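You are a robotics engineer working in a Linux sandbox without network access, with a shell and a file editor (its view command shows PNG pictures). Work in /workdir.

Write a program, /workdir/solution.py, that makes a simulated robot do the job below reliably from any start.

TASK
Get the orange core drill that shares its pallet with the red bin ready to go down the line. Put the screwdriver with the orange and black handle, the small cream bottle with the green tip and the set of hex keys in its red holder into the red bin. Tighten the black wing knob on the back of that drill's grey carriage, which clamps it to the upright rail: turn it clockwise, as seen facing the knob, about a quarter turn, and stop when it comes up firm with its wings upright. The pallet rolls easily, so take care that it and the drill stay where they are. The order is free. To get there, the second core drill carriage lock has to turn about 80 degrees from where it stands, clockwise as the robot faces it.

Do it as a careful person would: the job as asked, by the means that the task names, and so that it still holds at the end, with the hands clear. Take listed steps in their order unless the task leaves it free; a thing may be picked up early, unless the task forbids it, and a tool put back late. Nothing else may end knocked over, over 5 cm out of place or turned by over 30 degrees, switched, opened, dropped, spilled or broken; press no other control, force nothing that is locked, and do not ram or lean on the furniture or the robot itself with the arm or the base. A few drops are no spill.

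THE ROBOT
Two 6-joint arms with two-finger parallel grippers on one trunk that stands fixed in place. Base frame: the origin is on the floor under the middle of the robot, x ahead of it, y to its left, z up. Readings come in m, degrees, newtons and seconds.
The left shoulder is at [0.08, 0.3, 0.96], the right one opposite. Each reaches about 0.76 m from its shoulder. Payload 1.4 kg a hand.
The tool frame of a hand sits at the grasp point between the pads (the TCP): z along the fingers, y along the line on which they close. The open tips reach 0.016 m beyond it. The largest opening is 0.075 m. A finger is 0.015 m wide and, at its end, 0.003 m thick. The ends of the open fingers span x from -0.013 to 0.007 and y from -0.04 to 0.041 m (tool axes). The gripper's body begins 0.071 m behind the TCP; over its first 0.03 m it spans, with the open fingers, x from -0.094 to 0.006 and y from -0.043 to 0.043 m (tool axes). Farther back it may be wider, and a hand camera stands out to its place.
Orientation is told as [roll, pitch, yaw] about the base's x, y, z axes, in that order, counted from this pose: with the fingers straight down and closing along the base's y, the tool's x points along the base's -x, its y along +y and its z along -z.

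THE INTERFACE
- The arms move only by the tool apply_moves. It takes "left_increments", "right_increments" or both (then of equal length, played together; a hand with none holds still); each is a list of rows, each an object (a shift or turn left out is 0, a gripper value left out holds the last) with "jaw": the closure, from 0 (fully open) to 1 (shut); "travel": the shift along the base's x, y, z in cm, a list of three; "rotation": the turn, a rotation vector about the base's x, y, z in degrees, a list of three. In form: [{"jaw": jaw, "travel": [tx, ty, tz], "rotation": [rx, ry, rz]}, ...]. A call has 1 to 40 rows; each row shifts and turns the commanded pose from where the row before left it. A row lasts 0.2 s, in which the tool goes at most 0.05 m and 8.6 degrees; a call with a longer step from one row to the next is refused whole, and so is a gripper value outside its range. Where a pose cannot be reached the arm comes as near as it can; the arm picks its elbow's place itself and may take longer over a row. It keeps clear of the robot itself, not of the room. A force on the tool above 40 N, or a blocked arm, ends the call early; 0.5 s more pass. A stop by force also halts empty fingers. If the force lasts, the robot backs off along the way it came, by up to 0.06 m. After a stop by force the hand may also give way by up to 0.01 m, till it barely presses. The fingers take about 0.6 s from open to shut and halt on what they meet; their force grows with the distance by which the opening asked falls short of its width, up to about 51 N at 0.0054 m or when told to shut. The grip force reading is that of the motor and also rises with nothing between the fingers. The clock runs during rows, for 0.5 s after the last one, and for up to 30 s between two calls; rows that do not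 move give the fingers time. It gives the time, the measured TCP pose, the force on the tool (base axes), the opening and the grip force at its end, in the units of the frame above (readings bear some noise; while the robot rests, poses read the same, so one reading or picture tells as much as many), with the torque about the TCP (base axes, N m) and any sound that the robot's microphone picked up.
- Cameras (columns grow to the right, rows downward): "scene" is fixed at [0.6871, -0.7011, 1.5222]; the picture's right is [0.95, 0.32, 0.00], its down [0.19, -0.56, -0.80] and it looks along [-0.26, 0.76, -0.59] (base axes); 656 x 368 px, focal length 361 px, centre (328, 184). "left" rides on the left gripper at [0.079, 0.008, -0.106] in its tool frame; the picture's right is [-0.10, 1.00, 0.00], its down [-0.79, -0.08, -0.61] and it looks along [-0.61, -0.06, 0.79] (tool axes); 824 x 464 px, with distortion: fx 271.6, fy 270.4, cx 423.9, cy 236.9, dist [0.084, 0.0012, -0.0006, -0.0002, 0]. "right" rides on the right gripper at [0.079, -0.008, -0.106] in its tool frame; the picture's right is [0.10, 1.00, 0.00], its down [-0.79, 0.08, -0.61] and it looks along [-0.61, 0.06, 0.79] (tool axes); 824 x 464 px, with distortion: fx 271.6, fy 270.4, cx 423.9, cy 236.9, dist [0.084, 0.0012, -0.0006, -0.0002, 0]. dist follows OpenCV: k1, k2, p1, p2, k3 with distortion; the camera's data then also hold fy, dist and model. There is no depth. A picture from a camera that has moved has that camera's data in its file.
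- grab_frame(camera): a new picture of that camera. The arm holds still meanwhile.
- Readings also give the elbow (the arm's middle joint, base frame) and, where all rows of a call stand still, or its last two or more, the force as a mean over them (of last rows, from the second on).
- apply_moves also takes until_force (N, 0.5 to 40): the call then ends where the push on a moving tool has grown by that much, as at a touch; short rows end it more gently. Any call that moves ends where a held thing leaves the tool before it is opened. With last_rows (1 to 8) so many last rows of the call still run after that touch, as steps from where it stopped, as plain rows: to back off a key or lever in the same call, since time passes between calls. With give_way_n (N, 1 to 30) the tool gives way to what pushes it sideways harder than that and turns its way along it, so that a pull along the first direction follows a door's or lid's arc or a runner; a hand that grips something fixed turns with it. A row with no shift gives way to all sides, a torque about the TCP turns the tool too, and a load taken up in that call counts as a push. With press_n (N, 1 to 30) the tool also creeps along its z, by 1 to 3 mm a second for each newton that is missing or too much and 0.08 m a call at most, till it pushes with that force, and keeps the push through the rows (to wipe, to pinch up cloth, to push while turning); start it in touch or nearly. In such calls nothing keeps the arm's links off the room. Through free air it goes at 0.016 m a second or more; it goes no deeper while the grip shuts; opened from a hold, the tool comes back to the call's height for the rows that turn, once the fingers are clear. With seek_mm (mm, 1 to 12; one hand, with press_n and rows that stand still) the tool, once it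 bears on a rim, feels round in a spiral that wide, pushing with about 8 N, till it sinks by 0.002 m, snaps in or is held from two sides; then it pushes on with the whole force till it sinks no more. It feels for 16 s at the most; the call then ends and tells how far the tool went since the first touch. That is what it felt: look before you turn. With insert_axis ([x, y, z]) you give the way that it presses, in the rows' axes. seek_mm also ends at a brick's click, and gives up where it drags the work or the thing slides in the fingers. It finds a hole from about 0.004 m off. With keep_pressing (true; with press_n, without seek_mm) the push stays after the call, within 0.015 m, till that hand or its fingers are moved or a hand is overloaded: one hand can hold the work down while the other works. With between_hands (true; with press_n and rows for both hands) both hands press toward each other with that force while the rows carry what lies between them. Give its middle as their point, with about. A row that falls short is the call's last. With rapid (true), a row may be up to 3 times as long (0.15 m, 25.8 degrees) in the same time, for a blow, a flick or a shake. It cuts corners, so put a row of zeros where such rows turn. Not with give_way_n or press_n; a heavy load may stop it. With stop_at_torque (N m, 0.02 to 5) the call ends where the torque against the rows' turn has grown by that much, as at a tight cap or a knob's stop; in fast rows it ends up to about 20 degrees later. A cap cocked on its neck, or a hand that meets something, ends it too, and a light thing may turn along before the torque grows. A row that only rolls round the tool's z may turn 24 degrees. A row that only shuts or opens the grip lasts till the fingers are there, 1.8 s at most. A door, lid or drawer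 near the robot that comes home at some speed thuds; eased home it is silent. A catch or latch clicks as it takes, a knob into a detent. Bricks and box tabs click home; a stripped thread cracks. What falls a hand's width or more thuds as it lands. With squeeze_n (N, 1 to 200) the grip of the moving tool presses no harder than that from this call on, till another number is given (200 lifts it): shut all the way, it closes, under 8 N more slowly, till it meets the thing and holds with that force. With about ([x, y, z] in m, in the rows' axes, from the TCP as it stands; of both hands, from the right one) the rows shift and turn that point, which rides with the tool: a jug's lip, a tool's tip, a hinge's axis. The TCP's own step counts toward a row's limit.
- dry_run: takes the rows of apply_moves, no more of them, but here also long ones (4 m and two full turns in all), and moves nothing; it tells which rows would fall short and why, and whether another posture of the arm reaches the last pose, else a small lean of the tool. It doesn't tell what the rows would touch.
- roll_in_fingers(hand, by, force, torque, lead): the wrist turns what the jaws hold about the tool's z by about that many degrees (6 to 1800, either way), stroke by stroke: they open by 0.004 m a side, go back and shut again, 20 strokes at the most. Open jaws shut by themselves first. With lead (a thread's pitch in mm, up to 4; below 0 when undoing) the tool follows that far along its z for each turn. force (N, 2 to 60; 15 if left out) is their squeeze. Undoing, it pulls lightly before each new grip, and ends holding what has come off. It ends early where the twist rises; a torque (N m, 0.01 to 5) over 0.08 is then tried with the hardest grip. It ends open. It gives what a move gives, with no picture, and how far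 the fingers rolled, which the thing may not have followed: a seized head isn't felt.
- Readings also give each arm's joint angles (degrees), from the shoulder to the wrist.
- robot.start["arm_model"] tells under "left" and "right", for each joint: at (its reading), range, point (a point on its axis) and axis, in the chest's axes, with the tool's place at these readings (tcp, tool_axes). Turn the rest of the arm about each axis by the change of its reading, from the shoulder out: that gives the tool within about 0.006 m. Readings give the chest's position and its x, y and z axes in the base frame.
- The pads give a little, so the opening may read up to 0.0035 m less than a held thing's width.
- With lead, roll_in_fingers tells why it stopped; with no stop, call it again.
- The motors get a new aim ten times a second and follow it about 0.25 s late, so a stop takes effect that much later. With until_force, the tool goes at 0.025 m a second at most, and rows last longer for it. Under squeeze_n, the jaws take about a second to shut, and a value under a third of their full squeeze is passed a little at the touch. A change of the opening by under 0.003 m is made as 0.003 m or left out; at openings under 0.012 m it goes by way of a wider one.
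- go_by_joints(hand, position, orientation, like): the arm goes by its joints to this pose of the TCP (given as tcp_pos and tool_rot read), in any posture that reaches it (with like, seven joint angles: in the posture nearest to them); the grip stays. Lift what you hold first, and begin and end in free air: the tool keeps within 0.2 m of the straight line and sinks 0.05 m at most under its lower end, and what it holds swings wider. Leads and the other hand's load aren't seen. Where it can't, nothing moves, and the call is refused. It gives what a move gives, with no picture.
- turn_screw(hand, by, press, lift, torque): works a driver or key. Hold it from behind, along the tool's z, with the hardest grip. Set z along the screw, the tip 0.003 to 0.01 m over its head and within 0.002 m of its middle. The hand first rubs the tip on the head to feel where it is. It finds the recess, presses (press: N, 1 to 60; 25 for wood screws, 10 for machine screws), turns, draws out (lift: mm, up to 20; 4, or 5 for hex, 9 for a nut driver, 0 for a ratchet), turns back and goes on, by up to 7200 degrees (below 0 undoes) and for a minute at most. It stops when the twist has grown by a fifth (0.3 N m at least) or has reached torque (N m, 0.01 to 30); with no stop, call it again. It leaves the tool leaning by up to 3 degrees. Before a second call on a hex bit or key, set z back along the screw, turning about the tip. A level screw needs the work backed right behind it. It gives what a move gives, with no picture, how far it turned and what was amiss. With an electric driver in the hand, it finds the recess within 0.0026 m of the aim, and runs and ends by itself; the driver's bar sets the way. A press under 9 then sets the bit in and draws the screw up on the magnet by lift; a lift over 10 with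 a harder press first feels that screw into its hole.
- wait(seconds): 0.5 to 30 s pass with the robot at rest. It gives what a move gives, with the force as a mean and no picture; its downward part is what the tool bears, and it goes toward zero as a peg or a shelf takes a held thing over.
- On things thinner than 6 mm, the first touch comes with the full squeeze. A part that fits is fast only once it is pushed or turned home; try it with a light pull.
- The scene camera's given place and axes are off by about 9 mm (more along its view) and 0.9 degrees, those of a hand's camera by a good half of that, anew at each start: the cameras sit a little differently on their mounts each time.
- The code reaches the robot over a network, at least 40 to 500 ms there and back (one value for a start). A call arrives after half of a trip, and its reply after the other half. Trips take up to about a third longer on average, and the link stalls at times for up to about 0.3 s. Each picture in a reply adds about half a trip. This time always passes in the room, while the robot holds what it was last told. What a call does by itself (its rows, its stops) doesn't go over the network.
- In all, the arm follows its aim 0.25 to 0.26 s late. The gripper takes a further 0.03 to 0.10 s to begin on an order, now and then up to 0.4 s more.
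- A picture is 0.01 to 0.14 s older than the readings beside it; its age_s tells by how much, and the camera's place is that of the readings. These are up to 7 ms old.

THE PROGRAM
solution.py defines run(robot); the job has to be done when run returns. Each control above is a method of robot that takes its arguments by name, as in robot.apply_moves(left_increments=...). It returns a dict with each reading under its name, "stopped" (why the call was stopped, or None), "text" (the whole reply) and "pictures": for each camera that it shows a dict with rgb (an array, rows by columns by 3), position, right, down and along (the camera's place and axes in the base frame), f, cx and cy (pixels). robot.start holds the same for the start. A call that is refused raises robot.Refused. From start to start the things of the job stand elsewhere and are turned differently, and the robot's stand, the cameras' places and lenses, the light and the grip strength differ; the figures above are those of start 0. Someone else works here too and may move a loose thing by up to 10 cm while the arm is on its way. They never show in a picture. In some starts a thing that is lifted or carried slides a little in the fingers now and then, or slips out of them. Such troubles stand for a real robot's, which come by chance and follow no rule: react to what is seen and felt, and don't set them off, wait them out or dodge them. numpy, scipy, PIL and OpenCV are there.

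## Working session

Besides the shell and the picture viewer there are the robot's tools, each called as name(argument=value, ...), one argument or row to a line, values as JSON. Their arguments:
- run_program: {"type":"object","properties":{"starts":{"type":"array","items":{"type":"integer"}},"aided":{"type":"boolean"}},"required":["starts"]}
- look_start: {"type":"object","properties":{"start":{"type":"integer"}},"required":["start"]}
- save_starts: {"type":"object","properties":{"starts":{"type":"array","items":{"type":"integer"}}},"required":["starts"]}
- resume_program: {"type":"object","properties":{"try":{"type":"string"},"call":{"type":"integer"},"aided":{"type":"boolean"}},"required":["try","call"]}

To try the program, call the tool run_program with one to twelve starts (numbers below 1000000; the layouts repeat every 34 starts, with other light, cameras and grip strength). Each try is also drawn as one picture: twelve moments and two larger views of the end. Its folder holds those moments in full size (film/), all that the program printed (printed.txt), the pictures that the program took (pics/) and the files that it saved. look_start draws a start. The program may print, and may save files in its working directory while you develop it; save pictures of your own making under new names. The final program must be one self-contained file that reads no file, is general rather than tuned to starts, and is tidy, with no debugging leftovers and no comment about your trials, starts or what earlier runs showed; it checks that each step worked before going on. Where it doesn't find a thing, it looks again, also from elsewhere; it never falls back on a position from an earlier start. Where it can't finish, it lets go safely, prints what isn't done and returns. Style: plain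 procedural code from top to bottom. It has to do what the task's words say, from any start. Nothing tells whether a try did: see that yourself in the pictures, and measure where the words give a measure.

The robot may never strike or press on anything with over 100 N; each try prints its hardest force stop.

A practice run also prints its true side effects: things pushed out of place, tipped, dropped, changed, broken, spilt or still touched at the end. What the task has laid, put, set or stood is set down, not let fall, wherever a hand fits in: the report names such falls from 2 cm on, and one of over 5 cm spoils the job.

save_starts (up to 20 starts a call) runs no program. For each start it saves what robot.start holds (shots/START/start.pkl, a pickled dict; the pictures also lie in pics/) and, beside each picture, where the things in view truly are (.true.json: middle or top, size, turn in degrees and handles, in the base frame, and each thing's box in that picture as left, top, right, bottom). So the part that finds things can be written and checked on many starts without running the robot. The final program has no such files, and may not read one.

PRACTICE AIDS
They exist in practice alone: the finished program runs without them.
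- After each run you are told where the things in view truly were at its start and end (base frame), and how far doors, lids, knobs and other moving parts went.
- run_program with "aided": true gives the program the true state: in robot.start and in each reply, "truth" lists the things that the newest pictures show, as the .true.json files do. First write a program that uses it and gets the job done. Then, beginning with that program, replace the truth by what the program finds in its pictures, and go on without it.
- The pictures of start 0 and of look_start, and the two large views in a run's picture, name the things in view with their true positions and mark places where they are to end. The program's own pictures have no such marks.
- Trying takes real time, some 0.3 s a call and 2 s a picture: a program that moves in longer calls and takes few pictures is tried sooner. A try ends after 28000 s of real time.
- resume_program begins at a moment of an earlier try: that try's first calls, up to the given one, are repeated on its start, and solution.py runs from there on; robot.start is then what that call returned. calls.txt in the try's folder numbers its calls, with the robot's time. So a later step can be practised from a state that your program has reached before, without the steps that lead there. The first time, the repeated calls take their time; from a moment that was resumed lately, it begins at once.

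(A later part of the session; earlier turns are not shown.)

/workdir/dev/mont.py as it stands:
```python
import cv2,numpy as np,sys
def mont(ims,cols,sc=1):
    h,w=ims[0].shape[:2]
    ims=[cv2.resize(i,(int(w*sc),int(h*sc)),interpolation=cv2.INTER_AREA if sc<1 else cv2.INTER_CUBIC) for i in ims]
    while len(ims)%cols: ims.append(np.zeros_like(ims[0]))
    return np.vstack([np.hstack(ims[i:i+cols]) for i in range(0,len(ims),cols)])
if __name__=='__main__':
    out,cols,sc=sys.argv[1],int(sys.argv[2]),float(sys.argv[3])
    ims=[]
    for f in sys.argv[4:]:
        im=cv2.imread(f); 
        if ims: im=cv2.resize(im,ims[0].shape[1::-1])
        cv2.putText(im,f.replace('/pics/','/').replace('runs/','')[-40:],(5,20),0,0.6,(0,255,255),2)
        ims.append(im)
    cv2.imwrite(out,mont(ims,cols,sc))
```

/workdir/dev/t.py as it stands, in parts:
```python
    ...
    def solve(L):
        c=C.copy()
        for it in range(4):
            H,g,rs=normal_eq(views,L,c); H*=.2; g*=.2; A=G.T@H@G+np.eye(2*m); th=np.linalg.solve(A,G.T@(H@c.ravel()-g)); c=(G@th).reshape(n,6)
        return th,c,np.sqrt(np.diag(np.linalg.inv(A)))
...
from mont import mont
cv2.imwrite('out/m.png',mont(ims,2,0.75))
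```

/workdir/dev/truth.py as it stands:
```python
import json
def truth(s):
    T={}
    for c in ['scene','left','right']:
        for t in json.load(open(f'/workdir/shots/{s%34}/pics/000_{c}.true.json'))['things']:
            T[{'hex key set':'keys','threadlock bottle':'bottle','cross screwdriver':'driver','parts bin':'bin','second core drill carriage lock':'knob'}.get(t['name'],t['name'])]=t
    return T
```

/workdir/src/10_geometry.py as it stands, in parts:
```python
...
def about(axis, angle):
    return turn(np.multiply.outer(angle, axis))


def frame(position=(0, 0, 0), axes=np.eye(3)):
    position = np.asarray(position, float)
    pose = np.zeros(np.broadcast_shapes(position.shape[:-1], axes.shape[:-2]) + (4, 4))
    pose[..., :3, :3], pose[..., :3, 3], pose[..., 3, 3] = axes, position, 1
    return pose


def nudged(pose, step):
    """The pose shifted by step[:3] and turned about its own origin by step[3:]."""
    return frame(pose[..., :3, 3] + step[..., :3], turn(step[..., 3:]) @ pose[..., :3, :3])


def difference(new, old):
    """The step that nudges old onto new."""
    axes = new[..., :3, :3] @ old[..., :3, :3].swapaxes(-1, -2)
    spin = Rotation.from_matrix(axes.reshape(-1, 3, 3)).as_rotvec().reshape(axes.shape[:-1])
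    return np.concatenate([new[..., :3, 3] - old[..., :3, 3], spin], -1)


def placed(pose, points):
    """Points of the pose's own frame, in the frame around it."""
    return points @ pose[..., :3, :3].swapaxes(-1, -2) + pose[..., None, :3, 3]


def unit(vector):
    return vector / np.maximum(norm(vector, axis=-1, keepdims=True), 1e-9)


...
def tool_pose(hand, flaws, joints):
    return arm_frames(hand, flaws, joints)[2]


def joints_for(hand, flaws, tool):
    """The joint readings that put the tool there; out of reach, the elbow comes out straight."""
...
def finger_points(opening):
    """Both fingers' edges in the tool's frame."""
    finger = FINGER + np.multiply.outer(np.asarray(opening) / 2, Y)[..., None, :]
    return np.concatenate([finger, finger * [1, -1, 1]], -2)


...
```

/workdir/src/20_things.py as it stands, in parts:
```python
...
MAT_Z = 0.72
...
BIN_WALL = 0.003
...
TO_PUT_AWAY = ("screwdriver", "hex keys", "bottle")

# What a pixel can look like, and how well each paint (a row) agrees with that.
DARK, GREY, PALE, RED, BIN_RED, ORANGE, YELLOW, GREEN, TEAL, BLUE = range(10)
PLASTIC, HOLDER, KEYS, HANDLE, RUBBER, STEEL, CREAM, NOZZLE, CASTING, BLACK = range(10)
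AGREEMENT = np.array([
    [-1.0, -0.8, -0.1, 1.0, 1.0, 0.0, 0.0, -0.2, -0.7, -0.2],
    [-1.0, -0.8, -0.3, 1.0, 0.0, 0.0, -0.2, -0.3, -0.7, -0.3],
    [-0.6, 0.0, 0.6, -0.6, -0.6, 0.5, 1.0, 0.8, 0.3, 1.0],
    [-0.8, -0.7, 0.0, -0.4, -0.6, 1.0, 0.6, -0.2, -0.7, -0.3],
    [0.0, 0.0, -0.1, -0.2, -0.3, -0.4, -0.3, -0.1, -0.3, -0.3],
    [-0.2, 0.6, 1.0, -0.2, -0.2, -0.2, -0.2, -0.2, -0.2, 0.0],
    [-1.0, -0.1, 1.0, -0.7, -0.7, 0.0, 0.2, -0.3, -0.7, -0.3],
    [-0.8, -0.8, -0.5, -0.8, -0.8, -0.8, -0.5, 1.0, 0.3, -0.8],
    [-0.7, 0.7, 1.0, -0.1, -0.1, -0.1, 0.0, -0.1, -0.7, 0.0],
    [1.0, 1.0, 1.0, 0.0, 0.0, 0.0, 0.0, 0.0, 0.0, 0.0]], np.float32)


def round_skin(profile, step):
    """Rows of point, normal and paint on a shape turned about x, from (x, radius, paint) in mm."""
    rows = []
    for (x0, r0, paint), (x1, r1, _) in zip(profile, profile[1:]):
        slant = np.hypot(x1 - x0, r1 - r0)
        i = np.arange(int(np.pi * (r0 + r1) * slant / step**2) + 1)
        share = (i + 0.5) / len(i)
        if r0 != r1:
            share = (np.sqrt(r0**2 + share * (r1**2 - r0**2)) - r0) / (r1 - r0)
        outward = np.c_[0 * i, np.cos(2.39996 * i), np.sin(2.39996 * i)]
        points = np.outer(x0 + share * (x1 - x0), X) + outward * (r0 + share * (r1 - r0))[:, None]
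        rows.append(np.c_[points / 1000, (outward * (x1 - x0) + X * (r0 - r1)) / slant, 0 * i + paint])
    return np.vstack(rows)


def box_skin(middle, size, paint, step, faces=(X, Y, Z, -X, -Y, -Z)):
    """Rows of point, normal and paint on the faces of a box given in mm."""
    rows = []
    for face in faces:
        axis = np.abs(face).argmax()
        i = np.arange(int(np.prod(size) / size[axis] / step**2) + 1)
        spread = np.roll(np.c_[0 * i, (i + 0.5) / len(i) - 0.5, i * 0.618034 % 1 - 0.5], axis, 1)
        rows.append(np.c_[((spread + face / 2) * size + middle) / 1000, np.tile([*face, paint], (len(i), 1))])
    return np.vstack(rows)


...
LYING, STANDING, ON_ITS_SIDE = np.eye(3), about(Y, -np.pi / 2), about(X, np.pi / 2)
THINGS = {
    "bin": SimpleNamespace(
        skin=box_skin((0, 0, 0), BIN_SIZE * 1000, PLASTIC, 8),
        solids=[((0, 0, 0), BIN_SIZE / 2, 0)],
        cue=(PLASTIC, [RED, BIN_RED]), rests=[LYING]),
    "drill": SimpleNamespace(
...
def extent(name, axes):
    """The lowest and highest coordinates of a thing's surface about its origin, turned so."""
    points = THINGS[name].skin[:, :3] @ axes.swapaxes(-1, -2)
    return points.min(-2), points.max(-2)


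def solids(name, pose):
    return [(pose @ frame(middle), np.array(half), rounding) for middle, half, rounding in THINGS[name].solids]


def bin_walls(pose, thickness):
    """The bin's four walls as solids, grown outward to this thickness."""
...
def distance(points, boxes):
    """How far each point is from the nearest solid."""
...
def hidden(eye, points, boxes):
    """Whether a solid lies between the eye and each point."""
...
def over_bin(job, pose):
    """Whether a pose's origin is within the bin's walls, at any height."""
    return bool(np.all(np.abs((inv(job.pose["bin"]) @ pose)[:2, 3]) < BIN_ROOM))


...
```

```bash
cd /workdir && cat > src/30_pictures.py <<'E'
# ---------------------------------------------------------------- pictures and calibration

CELL = 0.002
MAT_GRID = np.stack(np.meshgrid(np.arange(0.3, 1.0, CELL), np.arange(-0.44, 0.4, CELL), MAT_Z,
                                indexing="ij"), -1)[:, :, 0]
PALM_CORNERS = np.array([[x, y, z] for x in (-0.09, 0.006) for y in (-0.045, 0.045) for z in (-0.06, -0.13)])
HUES = ((RED, -20, 11, 0.33, 0.14), (ORANGE, 11, 42, 0.32, 0.3), (YELLOW, 42, 72, 0.32, 0.45),
        (GREEN, 95, 149, 0.42, 0.16), (TEAL, 149, 185, 0.42, 0.2), (BLUE, 195, 240, 0.3, 0.5))


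def blur(image, sigma):
    return cv2.GaussianBlur(image, (0, 0), sigma)


def grown(mask, by):
    return cv2.dilate(mask.astype(np.uint8), np.ones((2 * by + 1,) * 2, np.uint8)) > 0


def pixels(view, points):
    """The columns and rows at which points of the camera's frame show."""
    fx, fy, cx, cy, k1, k2, p1, p2 = view.lens
    depth = np.maximum(points[..., 2], 0.001)
    x, y = points[..., 0] / depth, points[..., 1] / depth
    r2 = np.minimum(x * x + y * y, 9)
    stretch = 1 + (k1 + k2 * r2) * r2 + 2 * p1 * y + 2 * p2 * x
    return fx * (x * stretch + p2 * r2) + cx, fy * (y * stretch + p1 * r2) + cy


def rays(view, columns, rows):
    """The directions, in the base frame, in which these pixels look."""
    fx, fy, cx, cy, *distortion = view.lens
    flat = cv2.undistortPoints(np.float32([columns, rows]).T[:, None],
                               np.array([[fx, 0, cx], [0, fy, cy], [0, 0, 1]]), np.array(distortion))[:, 0]
    return np.c_[flat, np.ones(len(flat))] @ view.camera[:3, :3].T


def silhouette(view, pose, points):
    """The pixels covered by a convex body, given by its points and their frame in the camera's."""
    points = placed(pose, points)
    points = points[points[:, 2] > 0.3 * norm(points, axis=1)]
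    mask = np.zeros(view.colours.shape, np.uint8)
    if len(points):
        cv2.fillConvexPoly(mask, cv2.convexHull(np.int32(pixels(view, points)).T.copy()), 1)
    return mask > 0


def classify(rgb):
    hue, saturation, value = cv2.split(cv2.cvtColor(blur(np.float32(rgb) / 255, 0.6), cv2.COLOR_RGB2HSV))
    colours = np.select([value > 0.52, value > 0.38], [PALE, GREY], DARK).astype(np.uint8)
    for colour, first, last, least_saturation, least_value in HUES:
        colours[((hue - first) % 360 < last - first) & (saturation > least_saturation)
                & (value > least_value)] = colour
    return colours


def read_camera(picture):
    axes = Rotation.from_matrix(np.transpose([picture["right"], picture["down"], picture["along"]]))
    return frame(picture["position"], axes.as_matrix())


def add_view(job, hand, picture):
    """Keeps a picture, with its colours, the fingers masked, and the pixels that may be bare mat."""
    mount = job.mount[hand]
    view = SimpleNamespace(
        hand=hand, joints=joints_for(hand, NO_FLAWS, read_camera(picture) @ inv(mount)), play=np.zeros(6),
        lens=[float(value) for value in (*map(picture.get, ("f", "fy", "cx", "cy")), *picture["dist"][:4])],
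        colours=classify(picture["rgb"]), links=[])
    view.camera = camera_pose(job, view, np.r_[job.fit[hand], view.play])
    tool = inv(nudged(mount, job.flaws[hand][6:12]))
    parts = [*np.split(finger_points(job.opening[hand]), 2), PALM_CORNERS]
    view.colours[grown(np.any([silhouette(view, tool, part) for part in parts], 0), 8)] = UNSEEN
    smooth = blur(np.float32(picture["rgb"]), 1)
    view.shade = np.log(smooth.mean(2) + 10)
    edges = np.hypot(cv2.Sobel(view.shade, -1, 1, 0), cv2.Sobel(view.shade, -1, 0, 1)) / 8
    colourful = np.ptp(smooth, axis=2) > 0.3 * (smooth.max(2) + 20)
    view.bare = ~grown(colourful | (edges > 0.09) | (smooth.mean(2) > 170) | (view.colours == UNSEEN), 3)
    job.views.append(view)
    return view


def camera_pose(job, view, fit):
    """Where a view's camera was, given its arm's flaws and its own play in units of their sizes."""
    flaws = fit[..., :18] * FLAW_SIZE
    tool = tool_pose(view.hand, flaws, view.joints + fit[..., 18:] * PLAY_SIZE)
    return tool @ nudged(job.mount[view.hand], flaws[..., 6:12])


def mat_texture(view):
    """The mat's mottling as seen from straight above."""
    columns, rows = np.float32(pixels(view, placed(inv(view.camera), MAT_GRID)))
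    steep = unit(MAT_GRID - view.camera[:3, 3])[..., 2] < -0.3
    valid = np.float32((cv2.remap(np.float32(view.bare), columns, rows, cv2.INTER_LINEAR) > 0.99) & steep)
    shade = cv2.remap(view.shade, columns, rows, cv2.INTER_LINEAR) * valid
    fine, coarse = (blur(shade, sigma) / (blur(valid, sigma) + 1e-6) for sigma in (1, 4))
    mottle = (fine - coarse) * valid
    mottle /= np.sqrt(blur(mottle**2, 6) / (blur(valid, 6) + 1e-6) + 0.004**2)
    return SimpleNamespace(mottle=np.clip(mottle, -2.5, 2.5), valid=valid, camera=view.camera)


def match_textures(one, other, reach, half=12):
    """The same spots of the mat in each of two cameras' frames, or None where too few agree."""
    side = 2 * half + 1
    shared = cv2.blur(one.valid * other.valid, (side, side))
    padded = np.pad(other.mottle, reach)
    pairs = []
    for i, j in np.argwhere(shared[half:-half:half, half:-half:half] > 0.6) * half:
        likeness = cv2.matchTemplate(padded[i:i + side + 2 * reach, j:j + side + 2 * reach],
                                     one.mottle[i:i + side, j:j + side], cv2.TM_CCORR)
        peak = np.array(np.unravel_index(likeness.argmax(), likeness.shape))
        if likeness.max() > 0.45 * side**2 * shared[i + half, j + half] and 0 < min(peak) <= max(peak) < 2 * reach:
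            before, after = (likeness[tuple(peak[:, None] + step * np.eye(2, dtype=int))] for step in (-1, 1))
            shift = peak - reach + (after - before) / (4 * likeness.max() - 2 * after - 2 * before + 1e-6)
            pairs.append(np.array([i, j]) + half + [0 * shift, shift])
    if len(pairs) < 10:
        return None
    pairs = np.stack(pairs, 1)
    agree = cv2.findHomography(pairs[0], pairs[1], cv2.RANSAC, 1.0)[1]
    if agree is None or agree.sum() < max(10, 0.3 * len(agree)):
        return None
    spots = MAT_GRID[0, 0] + np.pad(pairs[:, agree[:, 0] > 0] * CELL, ((0, 0), (0, 0), (0, 1)))
    return placed(inv(one.camera), spots[0]), placed(inv(other.camera), spots[1])


def link_view(job, index, reach, most):
    """Ties a view to the earlier ones that share most of the mat with it."""
    view = job.views[index]
    view.texture, view.links = mat_texture(view), []
    shared = [(other.texture.valid * view.texture.valid).sum() for other in job.views[:index]]
    for earlier in np.argsort(shared)[::-1][:most]:
        spots = match_textures(view.texture, job.views[earlier].texture, reach)
        if spots is not None:
            view.links.append((earlier, *spots))


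def on_mat(camera, directions):
    """Where a camera's rays meet the mat, and how that changes as the camera is nudged."""
    way = directions @ camera[:3, :3].T
    way = way * (MAT_Z - camera[2, 3]) / way[:, 2:]
    by_shift = np.eye(2, 3) - (way[:, :2] / way[:, 2:])[:, :, None] * Z
    return camera[:2, 3] + way[:, :2], np.concatenate([by_shift, np.cross(way[:, None], by_shift)], -1)


def calibrate(job, rounds):
    """Fits the arms' flaws and each view's play so that all views agree about the mat."""
    fit = np.concatenate([job.fit[hand] for hand in HANDS] + [view.play for view in job.views])
    slots = [np.r_[np.arange(18) + 18 * list(HANDS).index(view.hand), np.arange(6) + 36 + 6 * i]
             for i, view in enumerate(job.views)]
    for _ in range(rounds):
        cameras = np.array([camera_pose(job, view, fit[slot] + 0.01 * np.eye(25, 24, -1))
                            for view, slot in zip(job.views, slots)])
        slopes = difference(cameras[:, 1:], cameras[:, :1]) / 0.01
        curvature, gradient = np.eye(len(fit)), fit.copy()
        for a, view in enumerate(job.views):
            for b, spots_a, spots_b in view.links:
                (at_a, by_a), (at_b, by_b) = on_mat(cameras[a, 0], spots_a), on_mat(cameras[b, 0], spots_b)
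                error, slope = at_a - at_b, np.concatenate([by_a, -by_b], -1)
                # Errors count relative to the cameras' height, or the fit would shrink the scene.
                slope[:, :, [2, 8]] -= error[:, :, None] / (cameras[[a, b], 0, 2, 3] - MAT_Z).sum()
                size = norm(error, axis=1)
                weighted = slope * (0.15 / (max(0.001, np.median(size))**2 + size**2))[:, None, None]
                chain = np.zeros((12, len(fit)))
                chain[:6, slots[a]], chain[6:, slots[b]] = slopes[a].T, slopes[b].T
                curvature += chain.T @ np.tensordot(weighted, slope, ([0, 1], [0, 1])) @ chain
                gradient += np.tensordot(error, weighted) @ chain
        fit -= np.linalg.solve(curvature, gradient)
    for view, slot in zip(job.views, slots):
        job.fit[view.hand], view.play = fit[slot[:18]], fit[slot[18:]]
        job.flaws[view.hand] = job.fit[view.hand] * FLAW_SIZE + np.pad(view.play * PLAY_SIZE, (0, 12))
        view.camera = camera_pose(job, view, fit[slot])
E
python - <<'E'
import re
p='/workdir/src/20_things.py'; s=open(p).read()
a=s.index('# What a pixel can look like'); b=s.index('def round_skin')
s=s[:a]+'''# What a pixel can look like, and how well each paint (a row) agrees with that.
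DARK, GREY, PALE, RED, BIN_RED, ORANGE, YELLOW, GREEN, TEAL, BLUE, UNSEEN = range(11)
PLASTIC, HOLDER, KEYS, HANDLE, RUBBER, STEEL, CREAM, NOZZLE, CASTING, BLACK = range(10)
AGREEMENT = np.float32([
    [-1.0, -0.8, -0.1, 1.0, 1.0, 0.0, 0.0, -0.2, -0.7, -0.2, 0],
    [-1.0, -0.8, -0.3, 1.0, 0.0, 0.0, -0.2, -0.3, -0.7, -0.3, 0],
    [-0.6, 0.0, 0.6, -0.6, -0.6, 0.5, 1.0, 0.8, 0.3, 1.0, 0],
    [-0.8, -0.7, 0.0, -0.4, -0.6, 1.0, 0.6, -0.2, -0.7, -0.3, 0],
    [0.0, 0.0, -0.1, -0.2, -0.3, -0.4, -0.3, -0.1, -0.3, -0.3, 0],
    [-0.2, 0.6, 1.0, -0.2, -0.2, -0.2, -0.2, -0.2, -0.2, 0.0, 0],
    [-1.0, -0.1, 1.0, -0.7, -0.7, 0.0, 0.2, -0.3, -0.7, -0.3, 0],
    [-0.8, -0.8, -0.5, -0.8, -0.8, -0.8, -0.5, 1.0, 0.3, -0.8, 0],
    [-0.7, 0.7, 1.0, -0.1, -0.1, -0.1, 0.0, -0.1, -0.7, 0.0, 0],
    [1.0, -0.6, -1.0, -1.0, -1.0, -1.0, -1.0, -1.0, -1.0, -1.0, 0]])


'''+s[b:]
s=s.replace('Rows of point, normal and paint on a shape','Rows of point, area (as a normal) and paint on a shape').replace('Rows of point, normal and paint on the faces','Rows of point, area (as a normal) and paint on the faces')
s=s.replace('''        rows.append(np.c_[points / 1000, (outward * (x1 - x0) + X * (r0 - r1)) / slant, 0 * i + paint])''','''        areas = (outward * (x1 - x0) + X * (r0 - r1)) * np.pi * (r0 + r1) / len(i)
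        rows.append(np.c_[points / 1e3, areas / 1e6, 0 * i + paint])''')
s=s.replace('''        i = np.arange(int(np.prod(size) / size[axis] / step**2) + 1)
''','''        area = np.prod(size) / size[axis]
        i = np.arange(int(area / step**2) + 1)
''').replace('''        rows.append(np.c_[((spread + face / 2) * size + middle) / 1000, np.tile([*face, paint], (len(i), 1))])''','''        points = (spread + face / 2) * size + middle
        rows.append(np.c_[points / 1e3, np.tile([*face * area / len(i) / 1e6, paint], (len(i), 1))])''')
open(p,'w').write(s)
E
cat > src/35_finding.py <<'E'
# ---------------------------------------------------------------- finding things

def in_the_way(job, name):
    """The solids that may hide a thing."""
    boxes = [box for other, pose in job.pose.items() if other not in (name, "bin", *job.lost)
             for box in solids(other, pose)]
    return boxes + (bin_walls(job.pose["bin"], BIN_WALL) if name != "bin" and "bin" in job.pose else [])


def seen_colours(job, view):
    """A view's colours, with the bin's own red told apart."""
    if "bin" not in job.pose:
        return view.colours
    covered = grown(silhouette(view, inv(view.camera) @ job.pose["bin"], THINGS["bin"].skin[:, :3]), 4)
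    return np.where(covered & (view.colours == RED), BIN_RED, view.colours)


def sample_skin(view, skin, poses):
    """For each pose and point of a skin: its place in the bordered picture, and the pixels it covers."""
    poses, skin = np.float32(inv(view.camera) @ poses), np.float32(skin)
    points = placed(poses, skin[:, :3])
    facing = -np.einsum("...i,...i", points, skin[:, 3:6] @ poses[..., :3, :3].swapaxes(-1, -2))
    covered = np.maximum(facing, 0) * view.lens[0]**2 / np.einsum("...i,...i", points, points)**1.5
    (columns, rows), (height, width) = pixels(view, points), view.colours.shape
    return (np.int32(np.clip(rows + 1.5, 0, height + 1)), np.int32(np.clip(columns + 1.5, 0, width + 1))), covered


def glimpse(job, view, name, pose=None):
    """What a view tells about a thing: how well each of its paints agrees with each pixel.

    With a pose, only the skin that isn't hidden there counts, and area is how much of it shows.
    """
    skin, colours = THINGS[name].skin, np.pad(seen_colours(job, view), 1, constant_values=UNSEEN)
    softness, area = 1.0, 0.0
    if pose is not None:
        skin = skin[~hidden(view.camera[:3, 3], placed(pose, skin[:, :3]), in_the_way(job, name))]
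        place, covered = sample_skin(view, skin, pose)
        area = covered @ ((colours[place] != UNSEEN) & (skin[:, 6] != RUBBER))
        softness = np.clip(0.3 / norm(pose[:3, 3] - view.camera[:3, 3]), 0.8, 2.5)
    return SimpleNamespace(view=view, skin=skin, colours=colours, softness=softness, area=area, maps=None, weight=1)


def support(sight, poses, stride=1):
    """How many pixels speak for each pose, less those that speak against it."""
    if sight.maps is None:
        sight.maps = np.zeros((len(AGREEMENT),) + sight.colours.shape, np.float32)
        for paint in np.unique(np.int32(sight.skin[:, 6])):
            sight.maps[paint] = blur(AGREEMENT[paint][sight.colours], sight.softness)
    skin = sight.skin[::stride]
    place, covered = sample_skin(sight.view, skin, poses)
    return (sight.maps[(np.int32(skin[:, 6]), *place)] * covered).sum(-1) * stride


def refine(sights, pose, freedom, pivot=None, rounds=12, count=60):
    """The best supported pose near this one; each row of freedom is a likely nudge about the pivot."""
    pivot = frame(pose[:3, 3] if pivot is None else pivot)
    stiffness = 0.002 * sum(sight.area * sight.weight for sight in sights) + 1
    mean, spread = np.zeros(len(freedom)), np.eye(len(freedom))
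    for _ in range(rounds):
        steps = rng.multivariate_normal(mean, spread, count)
        poses = nudged(pivot, steps @ freedom) @ inv(pivot) @ pose
        scores = sum(sight.weight * support(sight, poses) for sight in sights) - stiffness * (steps**2).sum(1)
        best = steps[np.argsort(-scores)[:count // 5]]
        spread = 0.3 * spread + 0.7 * (best - mean).T @ (best - mean) / len(best)
        mean = best.mean(0)
    return nudged(pivot, mean @ freedom) @ inv(pivot) @ pose


def freedom_at_rest(job, name, pose):
    """The ways in which a thing that isn't held may be off; in the bin it may lean on others."""
    sizes = np.array([0.006, 0.006, 0, 0, 0, (1 if name == "drill" else 4) * DEG])
    if name in TO_PUT_AWAY and over_bin(job, pose):
        sizes[2:5] = 0.003, 3 * DEG, 3 * DEG
    return np.diag(sizes)[sizes > 0]


def guesses(job, name, sights, count=4000):
    """Poses at rest on the pallet that put a point of the thing's telling paint on a pixel of its colour."""
    thing, (paint, colours) = THINGS[name], THINGS[name].cue
    marks, poses = thing.skin[thing.skin[:, 6] == paint, :3], [np.zeros((0, 4, 4))]
    for sight in sights:
        cues = np.argwhere(np.isin(sight.colours, colours)) - 1
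        if not len(cues):
            continue
        rows, columns = cues[rng.integers(len(cues), size=8 * count // len(sights))].T
        rests = np.array(thing.rests)[rng.integers(len(thing.rests), size=len(rows))]
        heights = MAT_Z - np.array([extent(name, rest)[0][2] for rest in thing.rests]) * (name != "drill")
        axes = about(Z, rng.uniform(-1, 1, len(rows)) * (2 * DEG if name == "drill" else np.pi)) @ rests
        height = heights[(rests[:, None] == thing.rests).all((2, 3)).argmax(1)]
        mark = (axes @ marks[rng.integers(len(marks), size=len(rows)), :, None])[..., 0]
        eye, way = sight.view.camera[:3, 3], rays(sight.view, columns, rows)
        reach = (height + mark[:, 2] - eye[2]) / way[:, 2]
        places = eye + way * reach[:, None] - mark
        near = job.pose["bin"][1, 3] if name == "drill" else 0
        likely = (reach > 0.03) & (np.abs(places[:, :2] - [0.62, near]) < [0.3, 0.33 if near else 0.45]).all(1)
        likely &= distance(places, in_the_way(job, name)) > 0.002
        poses.append(frame(places, axes)[likely][:count // len(sights)])
    return np.concatenate(poses)


def best_sights(job, name, pose, views, most):
    sights = sorted((glimpse(job, view, name, pose) for view in views), key=lambda sight: -sight.area)
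    return [sight for sight in sights[:most] if sight.area > 0]


def convincing(name, sights, pose):
    """Whether enough of a thing shows at this pose, with its telling paint in place."""
    paint, colours = THINGS[name].cue
    told, asked = 0, 0
    for sight in sights:
        place, covered = sample_skin(sight.view, sight.skin[sight.skin[:, 6] == paint], pose)
        told += covered @ np.maximum(AGREEMENT[paint][sight.colours[place]], 0)
        asked += covered @ (sight.colours[place] != UNSEEN)
    area = sum(sight.area for sight in sights)
    return area > 150 and told > 0.35 * asked > 5 and sum(support(sight, pose) for sight in sights) > 0.3 * area


def search(job, name, views):
    """Seeks a thing all over the pallet in these views, and notes it as found or lost."""
    sights = [glimpse(job, view, name) for view in views]
    poses, found = guesses(job, name, sights), []
    scores = sum(support(sight, poses, len(sight.skin) // 150) for sight in sights)
    for _ in range(4):
        if not np.any(scores > -np.inf):
            break
        pose = poses[scores.argmax()]
        scores[(norm(poses[:, :3, 3] - pose[:3, 3], axis=1) < 0.03) & (poses[:, :3, 0] @ pose[:3, 0] > 0.8)] = -np.inf
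        for boldness in (2, 1):
            sights = best_sights(job, name, pose, views, 5)
            pose = refine(sights, pose, boldness * freedom_at_rest(job, name, pose), rounds=8)
        sights = best_sights(job, name, pose, views, len(views))
        if convincing(name, sights, pose):
            found.append((sum(support(sight, pose) for sight in sights), pose))
    job.lost.add(name)
    if found:
        job.pose[name], job.witnesses[name] = max(found, key=lambda pair: pair[0])[1], list(views)
        job.lost.remove(name)
E
mv src/40_planning.py src/40_planning.py.tmp; mv src/40_planning.py.tmp src/40_planning.py
cat > dev/load.py <<'E'
import sys,time,glob,pickle,os; sys.path.insert(0,'/workdir/dev')
for f in sorted(glob.glob('/workdir/src/*.py')): exec(compile(open(f).read(),f,'exec'))
from truth import truth
from mont import mont
np.set_printoptions(precision=2,suppress=True,linewidth=170)
def true_poses(s):
    T=truth(s); P={}
    for n,k in (('bin','bin'),('bottle','bottle'),('hex keys','keys'),('screwdriver','driver')):
        t=T[k]; R=about(Z,(t['yaw']+90*(n=='bin'))*DEG); P[n]=frame(t['centre'],R@STANDING if n=='bottle' else R)
    k=T['knob']['centre']; P['drill']=frame([k[0],k[1],MAT_Z],about(Z,0.02)); return P
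def perr(n,p,t):
    a=np.degrees(np.arctan2(p[1,0],p[0,0])-np.arctan2(t[1,0],t[0,0])); m=180 if n=='bin' else 360
    return f"{n[:4]} {(p[:3,3]-t[:3,3])[0]*1000:.0f},{(p[:3,3]-t[:3,3])[1]*1000:.0f},"+(f"{(a+m/2)%m-m/2:.1f}" if n!='bottle' else f'up{p[2,0]:.1f}')
def overlay(job,view,rgb):
    im=cv2.cvtColor(rgb,cv2.COLOR_RGB2BGR); im[view.colours==UNSEEN]=im[view.colours==UNSEEN]//2+40
    col={PLASTIC:(255,255,0),HOLDER:(255,0,255),KEYS:(0,255,0),HANDLE:(255,0,0),RUBBER:(0,255,255),STEEL:(0,0,255),CREAM:(255,0,0),NOZZLE:(255,0,255),CASTING:(0,0,255),BLACK:(0,255,0)}
    for n,p in job.pose.items():
        sk=THINGS[n].skin; sk=sk[~hidden(view.camera[:3,3],placed(p,sk[:,:3]),in_the_way(job,n))]
        (r,c),w=sample_skin(view,sk,p); ok=(w>0)&(r>0)&(c>0)&(r<465)&(c<825)
        for a,b,k in zip(r[ok],c[ok],sk[ok,6]): im[a-1,b-1]=col[int(k)]
    return im
E
cat > dev/v1.py <<'E'
exec(open('/workdir/dev/load.py').read())
def read_tool(r,h): return frame(r[h+'_tcp_pos'],Rotation.from_euler('xyz',r[h+'_tool_rot'],degrees=True).as_matrix()@np.diag([-1,1,-1.]))
for s in eval(sys.argv[1]):
    log=pickle.load(open(f'runs/006_start{s}/log.pkl','rb')); st=log[0]; t=time.time()
    job=SimpleNamespace(views=[],pose={},lost=set(),witnesses={},fit={h:np.zeros(18) for h in HANDS},flaws={h:NO_FLAWS for h in HANDS},mount={h:inv(read_tool(st,h))@read_camera(st['pictures'][h]) for h in HANDS},opening={h:.075 for h in HANDS})
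    rgbs=[]
    for h in HANDS: add_view(job,h,st['pictures'][h]); rgbs.append(st['pictures'][h]['rgb'])
    for r in log[1:7]+log[20:26]:
        h=r['hand']; job.opening[h]=r[h+'_grip_width']; add_view(job,h,r['pictures'][h]); rgbs.append(r['pictures'][h]['rgb'])
    for reach in (20,5):
        for i in range(len(job.views)): link_view(job,i,reach,8)
        calibrate(job,5); print(reach,[len(v.links) for v in job.views],round(time.time()-t,1))
    for h in HANDS: print(job.fit[h])
    T=true_poses(s)
    for n in THINGS:
        search(job,n,job.views); print(n in job.lost or perr(n,job.pose[n],T[n]),round(time.time()-t,1),end=' | ')
    print()
    cv2.imwrite(f'out/v{s}.png',mont([overlay(job,job.views[i],rgbs[i]) for i in (2,4,6,8,10,12)],2))
    pickle.dump((job,rgbs),open(f'out/job{s}.pkl','wb'))
E
OMP_NUM_THREADS=1 python dev/v1.py '(2,10,12)'
```

```text
20 [0, 0, 2, 3, 4, 4, 6, 5, 6, 7, 4, 7, 7, 7] 2.5
5 [0, 0, 2, 3, 4, 4, 6, 6, 7, 7, 4, 8, 7, 8] 4.1
[-0.02  0.98 -0.1  -0.05  0.29 -0.37  0.56  1.37 -0.73  0.04 -0.27 -0.4  -0.61  0.16  0.82  0.25 -1.17  0.22]
[-0.51  0.22  0.95  0.55 -0.21 -1.6  -0.02 -0.41 -0.19  1.21 -0.39 -0.21  0.61 -0.16  0.22 -0.45 -0.8  -0.22]
bin -5,-3,0.9 6.2 | dril 16,-2,-1.7 8.1 | bott -6,-2,up1.0 9.7 | hex  -8,-2,-0.2 11.7 | scre -7,-4,1.0 13.8 | 
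20 [0, 0, 1, 3, 4, 3, 6, 6, 7, 5, 4, 6, 8, 5] 1.9
5 [0, 1, 2, 3, 4, 3, 6, 7, 7, 7, 8, 7, 8, 7] 3.2
[ 0.6   0.44  0.6  -0.52  0.42  0.78  0.01  0.96 -0.95  0.59 -1.4  -0.08  0.17  0.58  0.59  0.49 -0.93  0.24]
[-0.45  0.38  0.21 -1.09 -1.43 -0.95 -1.05 -0.8   0.62 -0.71 -0.65  0.03 -0.17 -0.58  0.04 -0.63 -0.83 -0.24]
bin 4,3,0.2 5.2 | True 6.8 | bott 5,3,up1.0 8.5 | hex  3,4,-0.4 10.4 | scre 1,5,-3.1 12.3 | 
20 [0, 0, 0, 1, 3, 2, 5, 2, 4, 6, 3, 6, 8, 6] 1.8
5 [0, 0, 1, 2, 4, 3, 5, 5, 5, 7, 5, 7, 8, 7] 2.7
[ 0.25  1.51 -0.1   1.33 -0.    0.32  0.52  0.1  -2.76  1.13 -0.71  0.05  0.14  0.27  1.1   0.44 -0.86  0.01]
[-0.12  0.01  0.03  1.25 -0.12 -1.29 -0.32 -0.02 -0.57  0.68 -1.33 -0.24 -0.14 -0.27 -0.21 -0.2  -0.7  -0.01]
bin -10,-3,-0.8 4.5 | dril -1,-5,-1.9 6.1 | bott -11,-3,up1.0 7.7 | hex  -13,-4,-0.3 9.7 | scre -14,-4,-0.2 11.8 | 
```

View /workdir/out/v2.png

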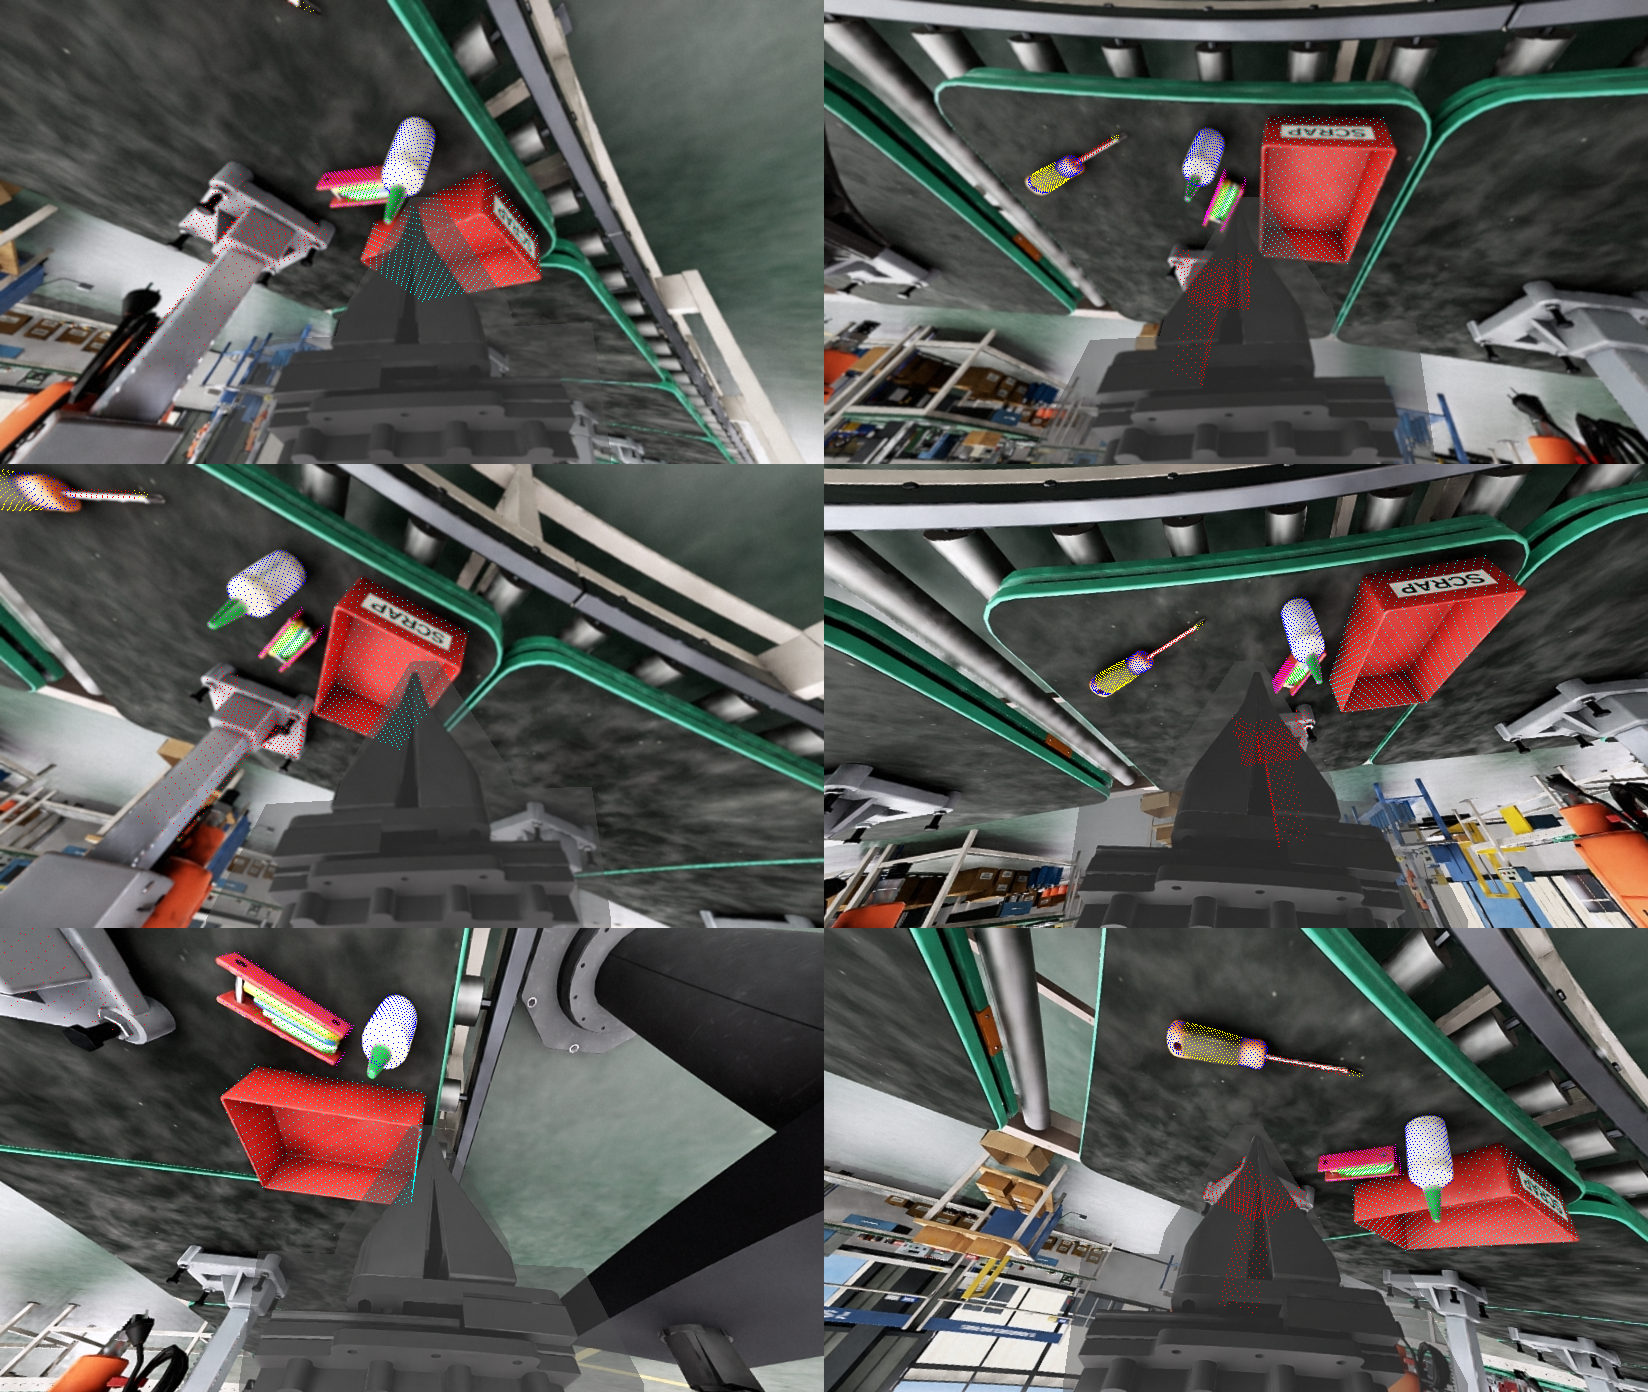

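```bash
cd /workdir && cat > dev/v2.py <<'E'
exec(open('/workdir/dev/load.py').read())
def read_tool(r,h): return frame(r[h+'_tcp_pos'],Rotation.from_euler('xyz',r[h+'_tool_rot'],degrees=True).as_matrix()@np.diag([-1,1,-1.]))
for s in eval(sys.argv[1]):
    log=pickle.load(open(f'runs/006_start{s}/log.pkl','rb')); st=log[0]; t=time.time()
    job=SimpleNamespace(views=[],pose={},lost=set(),witnesses={},fit={h:np.zeros(18) for h in HANDS},flaws={h:NO_FLAWS for h in HANDS},mount={h:inv(read_tool(st,h))@read_camera(st['pictures'][h]) for h in HANDS},opening={h:.075 for h in HANDS})
    rgbs=[]
    for r in log[1:-1]:
        h=r['hand']; job.opening[h]=r[h+'_grip_width']; add_view(job,h,r['pictures'][h]); rgbs.append(r['pictures'][h]['rgb'])
    for reach in (20,5):
        for i in range(len(job.views)): link_view(job,i,reach,8)
        calibrate(job,5)
    for h in HANDS: print(job.fit[h])
    T=true_poses(s)
    for n in THINGS:
        search(job,n,job.views[::2]); print(n in job.lost or perr(n,job.pose[n],T[n]),round(time.time()-t,1),end=' | ')
    print()
    for v in job.views: del v.texture,v.shade,v.bare
    pickle.dump((job,rgbs),open(f'out/job{s}.pkl','wb'))
E
(OMP_NUM_THREADS=1 python dev/v2.py '(2,)' & OMP_NUM_THREADS=1 python dev/v2.py '(10,12)'; wait)
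cat > dev/v3.py <<'E'
exec(open('/workdir/dev/load.py').read())
G=np.stack(np.meshgrid(np.arange(-.02,.24,.002),np.arange(-.11,.11,.002),[.005,.015,.025,.035,.045,.06,.075,.09,.12,.2],indexing='ij'),-1)
num=0;den=0;col=0;col2=0
for s in (2,10,12):
    job,rgbs=pickle.load(open(f'out/job{s}.pkl','rb')); T=true_poses(s)
    off=np.mean([job.pose[n][:3,3]-T[n][:3,3] for n in('bin','bottle','hex keys')],0)*[1,1,0]
    D=frame(off)@T['drill']; P=placed(D,G.reshape(-1,3)); del job.pose['bin']; job.pose.pop('drill',0)
    for v,im in zip(job.views,rgbs):
        c,r=pixels(v,placed(inv(v.camera),P)); ok=(c>0)&(c<823)&(r>0)&(r<463); c=np.clip(c+.5,0,823).astype(int); r=np.clip(r+.5,0,463).astype(int)
        l=v.colours[r,c]; ok&=(l<=PALE); num=num+ok*(l>DARK); den=den+ok
f=(num/np.maximum(den,1)).reshape(G.shape[:3])
ims=[]
for k in range(10):
    im=cv2.applyColorMap((np.clip((f[::-1,::-1,k]-.4)/.6,0,1)*255).astype(np.uint8),cv2.COLORMAP_JET); im=cv2.resize(im,None,fx=3,fy=3,interpolation=0)
    for x in np.arange(0,.24,.04): cv2.line(im,(0,int((.24-x)*1500)),(330,int((.24-x)*1500)),(255,255,255),1)
    for y in np.arange(-.08,.1,.04): cv2.line(im,(int((.11-y)*1500),0),(int((.11-y)*1500),400),(255,255,255),1)
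    cv2.putText(im,str(G[0,0,k,2]),(5,20),0,.7,(255,255,255),2); ims.append(im)
cv2.imwrite('out/m.png',mont(ims,5))
E
python dev/v3.py
```

```text
[-0.06  1.19  0.06 -0.1   0.25 -0.36  0.59  1.5  -1.27  0.14 -0.07 -0.43 -0.68  0.15  0.93  0.23 -1.32  0.2 ]
[-0.52  0.61  1.22  0.56 -0.33 -1.55  0.1  -0.38 -0.34  1.66 -0.47 -0.21  0.68 -0.15  0.66 -0.24 -1.31 -0.2 ]
bin -6,-2,0.7 15.4 | dril 10,5,-3.4 17.5 | bott -6,-2,up1.0 19.4 | hex  -9,-2,-0.4 21.8 | True 24.2 | 
[ 0.69  0.71  1.07 -0.64  0.38  0.75  0.08  0.99 -1.08  0.57 -1.28 -0.09  0.13  0.67  1.11  0.41 -1.01  0.31]
[-0.57  0.93 -0.14 -1.04 -1.57 -1.04 -1.51 -0.99  0.42 -0.85 -0.51  0.06 -0.13 -0.67  0.2  -0.63 -1.39 -0.31]
bin 3,4,0.2 13.4 | dril 21,11,-0.3 15.4 | bott 4,5,up1.0 17.4 | hex  3,5,-0.4 19.8 | scre 1,6,-2.5 22.4 | 
[ 0.25  1.63  0.35  1.43 -0.06  0.27  0.55  0.28 -3.11  1.07 -0.53 -0.01  0.26  0.12  1.26  0.14 -1.28  0.09]
[-0.02  0.34  0.14  1.24 -0.19 -1.37 -0.1   0.14 -0.76  1.1  -1.69 -0.3  -0.26 -0.12 -0.05 -0.02 -0.75 -0.09]
bin -12,-2,-1.4 11.3 | dril 2,0,-0.7 13.2 | bott -14,-1,up1.0 15.0 | hex  -15,-2,-0.1 17.2 | scre -16,-2,-0.1 19.7 | 
```

View /workdir/out/m.png

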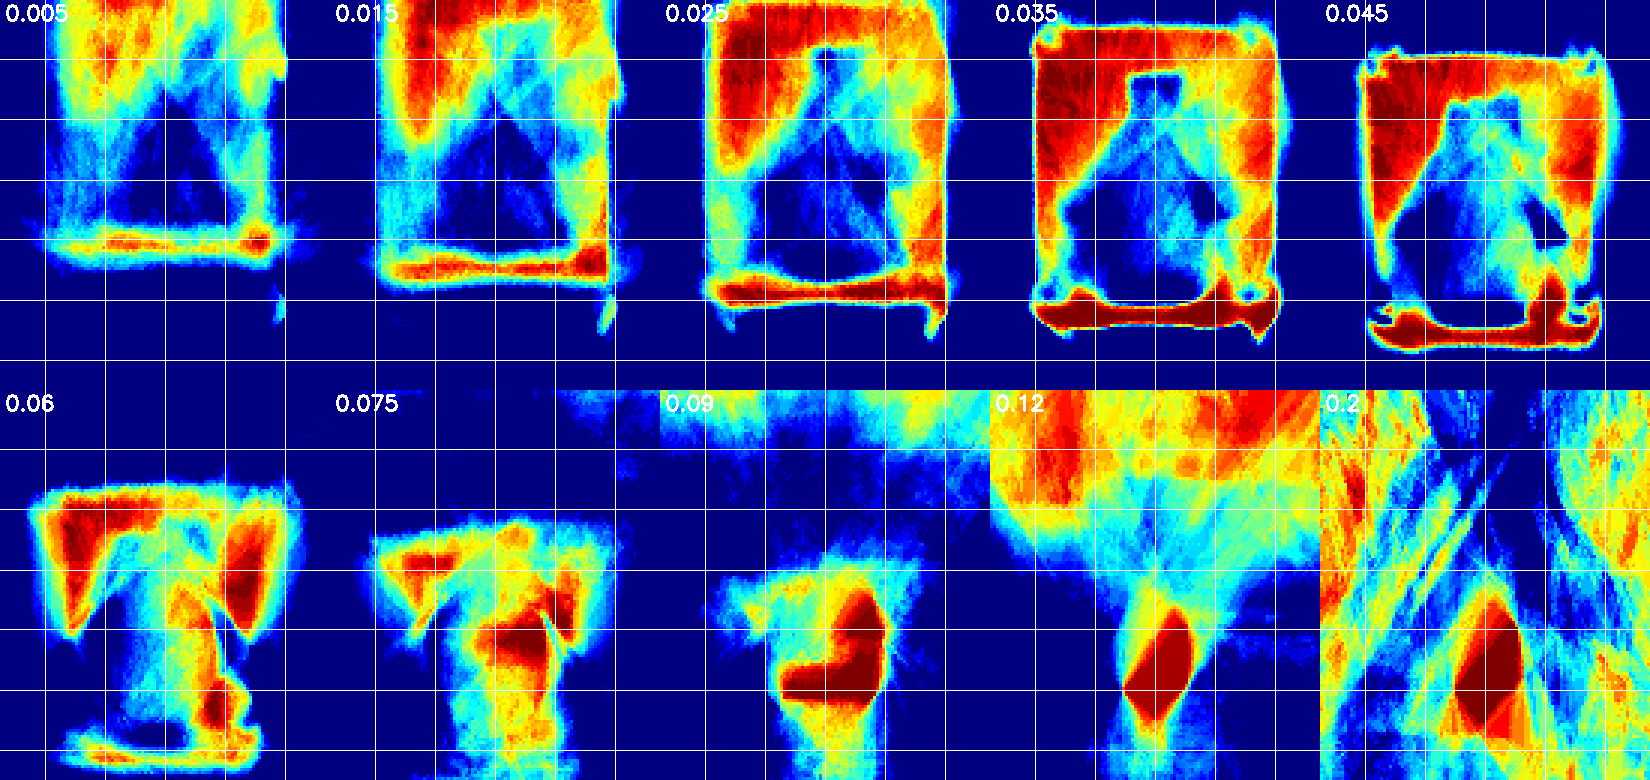

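```bash
cd /workdir && cat > dev/v4.py <<'E'
exec(open('/workdir/dev/load.py').read())
ims=[]
for s in (2,10,12):
    job,rgbs=pickle.load(open(f'out/job{s}.pkl','rb'))
    for h in HANDS:
        idx=[i for i,v in enumerate(job.views) if v.hand==h][7:15]; v=job.views[idx[0]]
        m=np.mean([np.log(rgbs[i].mean(2)+10) for i in idx],0)
        im=cv2.cvtColor(np.clip((m-2.6)*130,0,255).astype(np.uint8),cv2.COLOR_GRAY2BGR)[180:330,270:590]
        im=cv2.resize(im,None,fx=2.5,fy=2.5,interpolation=cv2.INTER_CUBIC)
        for M,col in((job.mount[h],(0,255,0)),(nudged(job.mount[h],job.flaws[h][6:12]),(0,0,255))):
            c,r=pixels(v,placed(inv(M),finger_points(.075)))
            for a,b in zip(c,r): cv2.circle(im,(int((a-270+.5)*2.5),int((b-180+.5)*2.5)),2,col,-1)
        ims.append(im)
cv2.imwrite('out/m.png',mont(ims,2))
ims=[]
for s in (2,10,12):
    job,rgbs=pickle.load(open(f'out/job{s}.pkl','rb')); T=true_poses(s)
    off=np.mean([job.pose[n][:3,3]-T[n][:3,3] for n in('bin','bottle','hex keys')],0)*[1,1,0]; D=frame(off)@T['drill']; job.pose={'drill':D}
    for g in best_sights(job,'drill',D,job.views,2):
        v=g.view; i=[k for k,w in enumerate(job.views) if w is v][0]; c0,r0=pixels(v,placed(inv(v.camera)@D,np.array([[.07,0,.05]])))
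        x0,y0=int(np.clip(c0[0]-140,0,824-280)),int(np.clip(r0[0]-140,0,464-280)); im=cv2.resize(rgbs[i][y0:y0+280,x0:x0+280,::-1],None,fx=2,fy=2,interpolation=cv2.INTER_CUBIC)
        for mid,size in eval(sys.argv[1]):
            C=np.array([[a,b,c] for a in(-1,1) for b in(-1,1) for c in(-1,1)])*np.array(size)/2000+np.array(mid)/1000
            for a in range(8):
                for k in(1,2,4):
                    if not a&k:
                        c,r=pixels(v,placed(inv(v.camera)@D,np.linspace(C[a],C[a|k],12))); cv2.polylines(im,[np.int32(np.c_[c-x0+.5,r-y0+.5]*2)],False,(0,0,255),1)
        ims.append(im)
cv2.imwrite('out/m2.png',mont(ims,3))
E
python dev/v4.py '[((118,0,20),(196,160,40)),((58,0,65),(66,66,50)),((58,0,180),(42,42,180))]'
```

```text
(no output)
```

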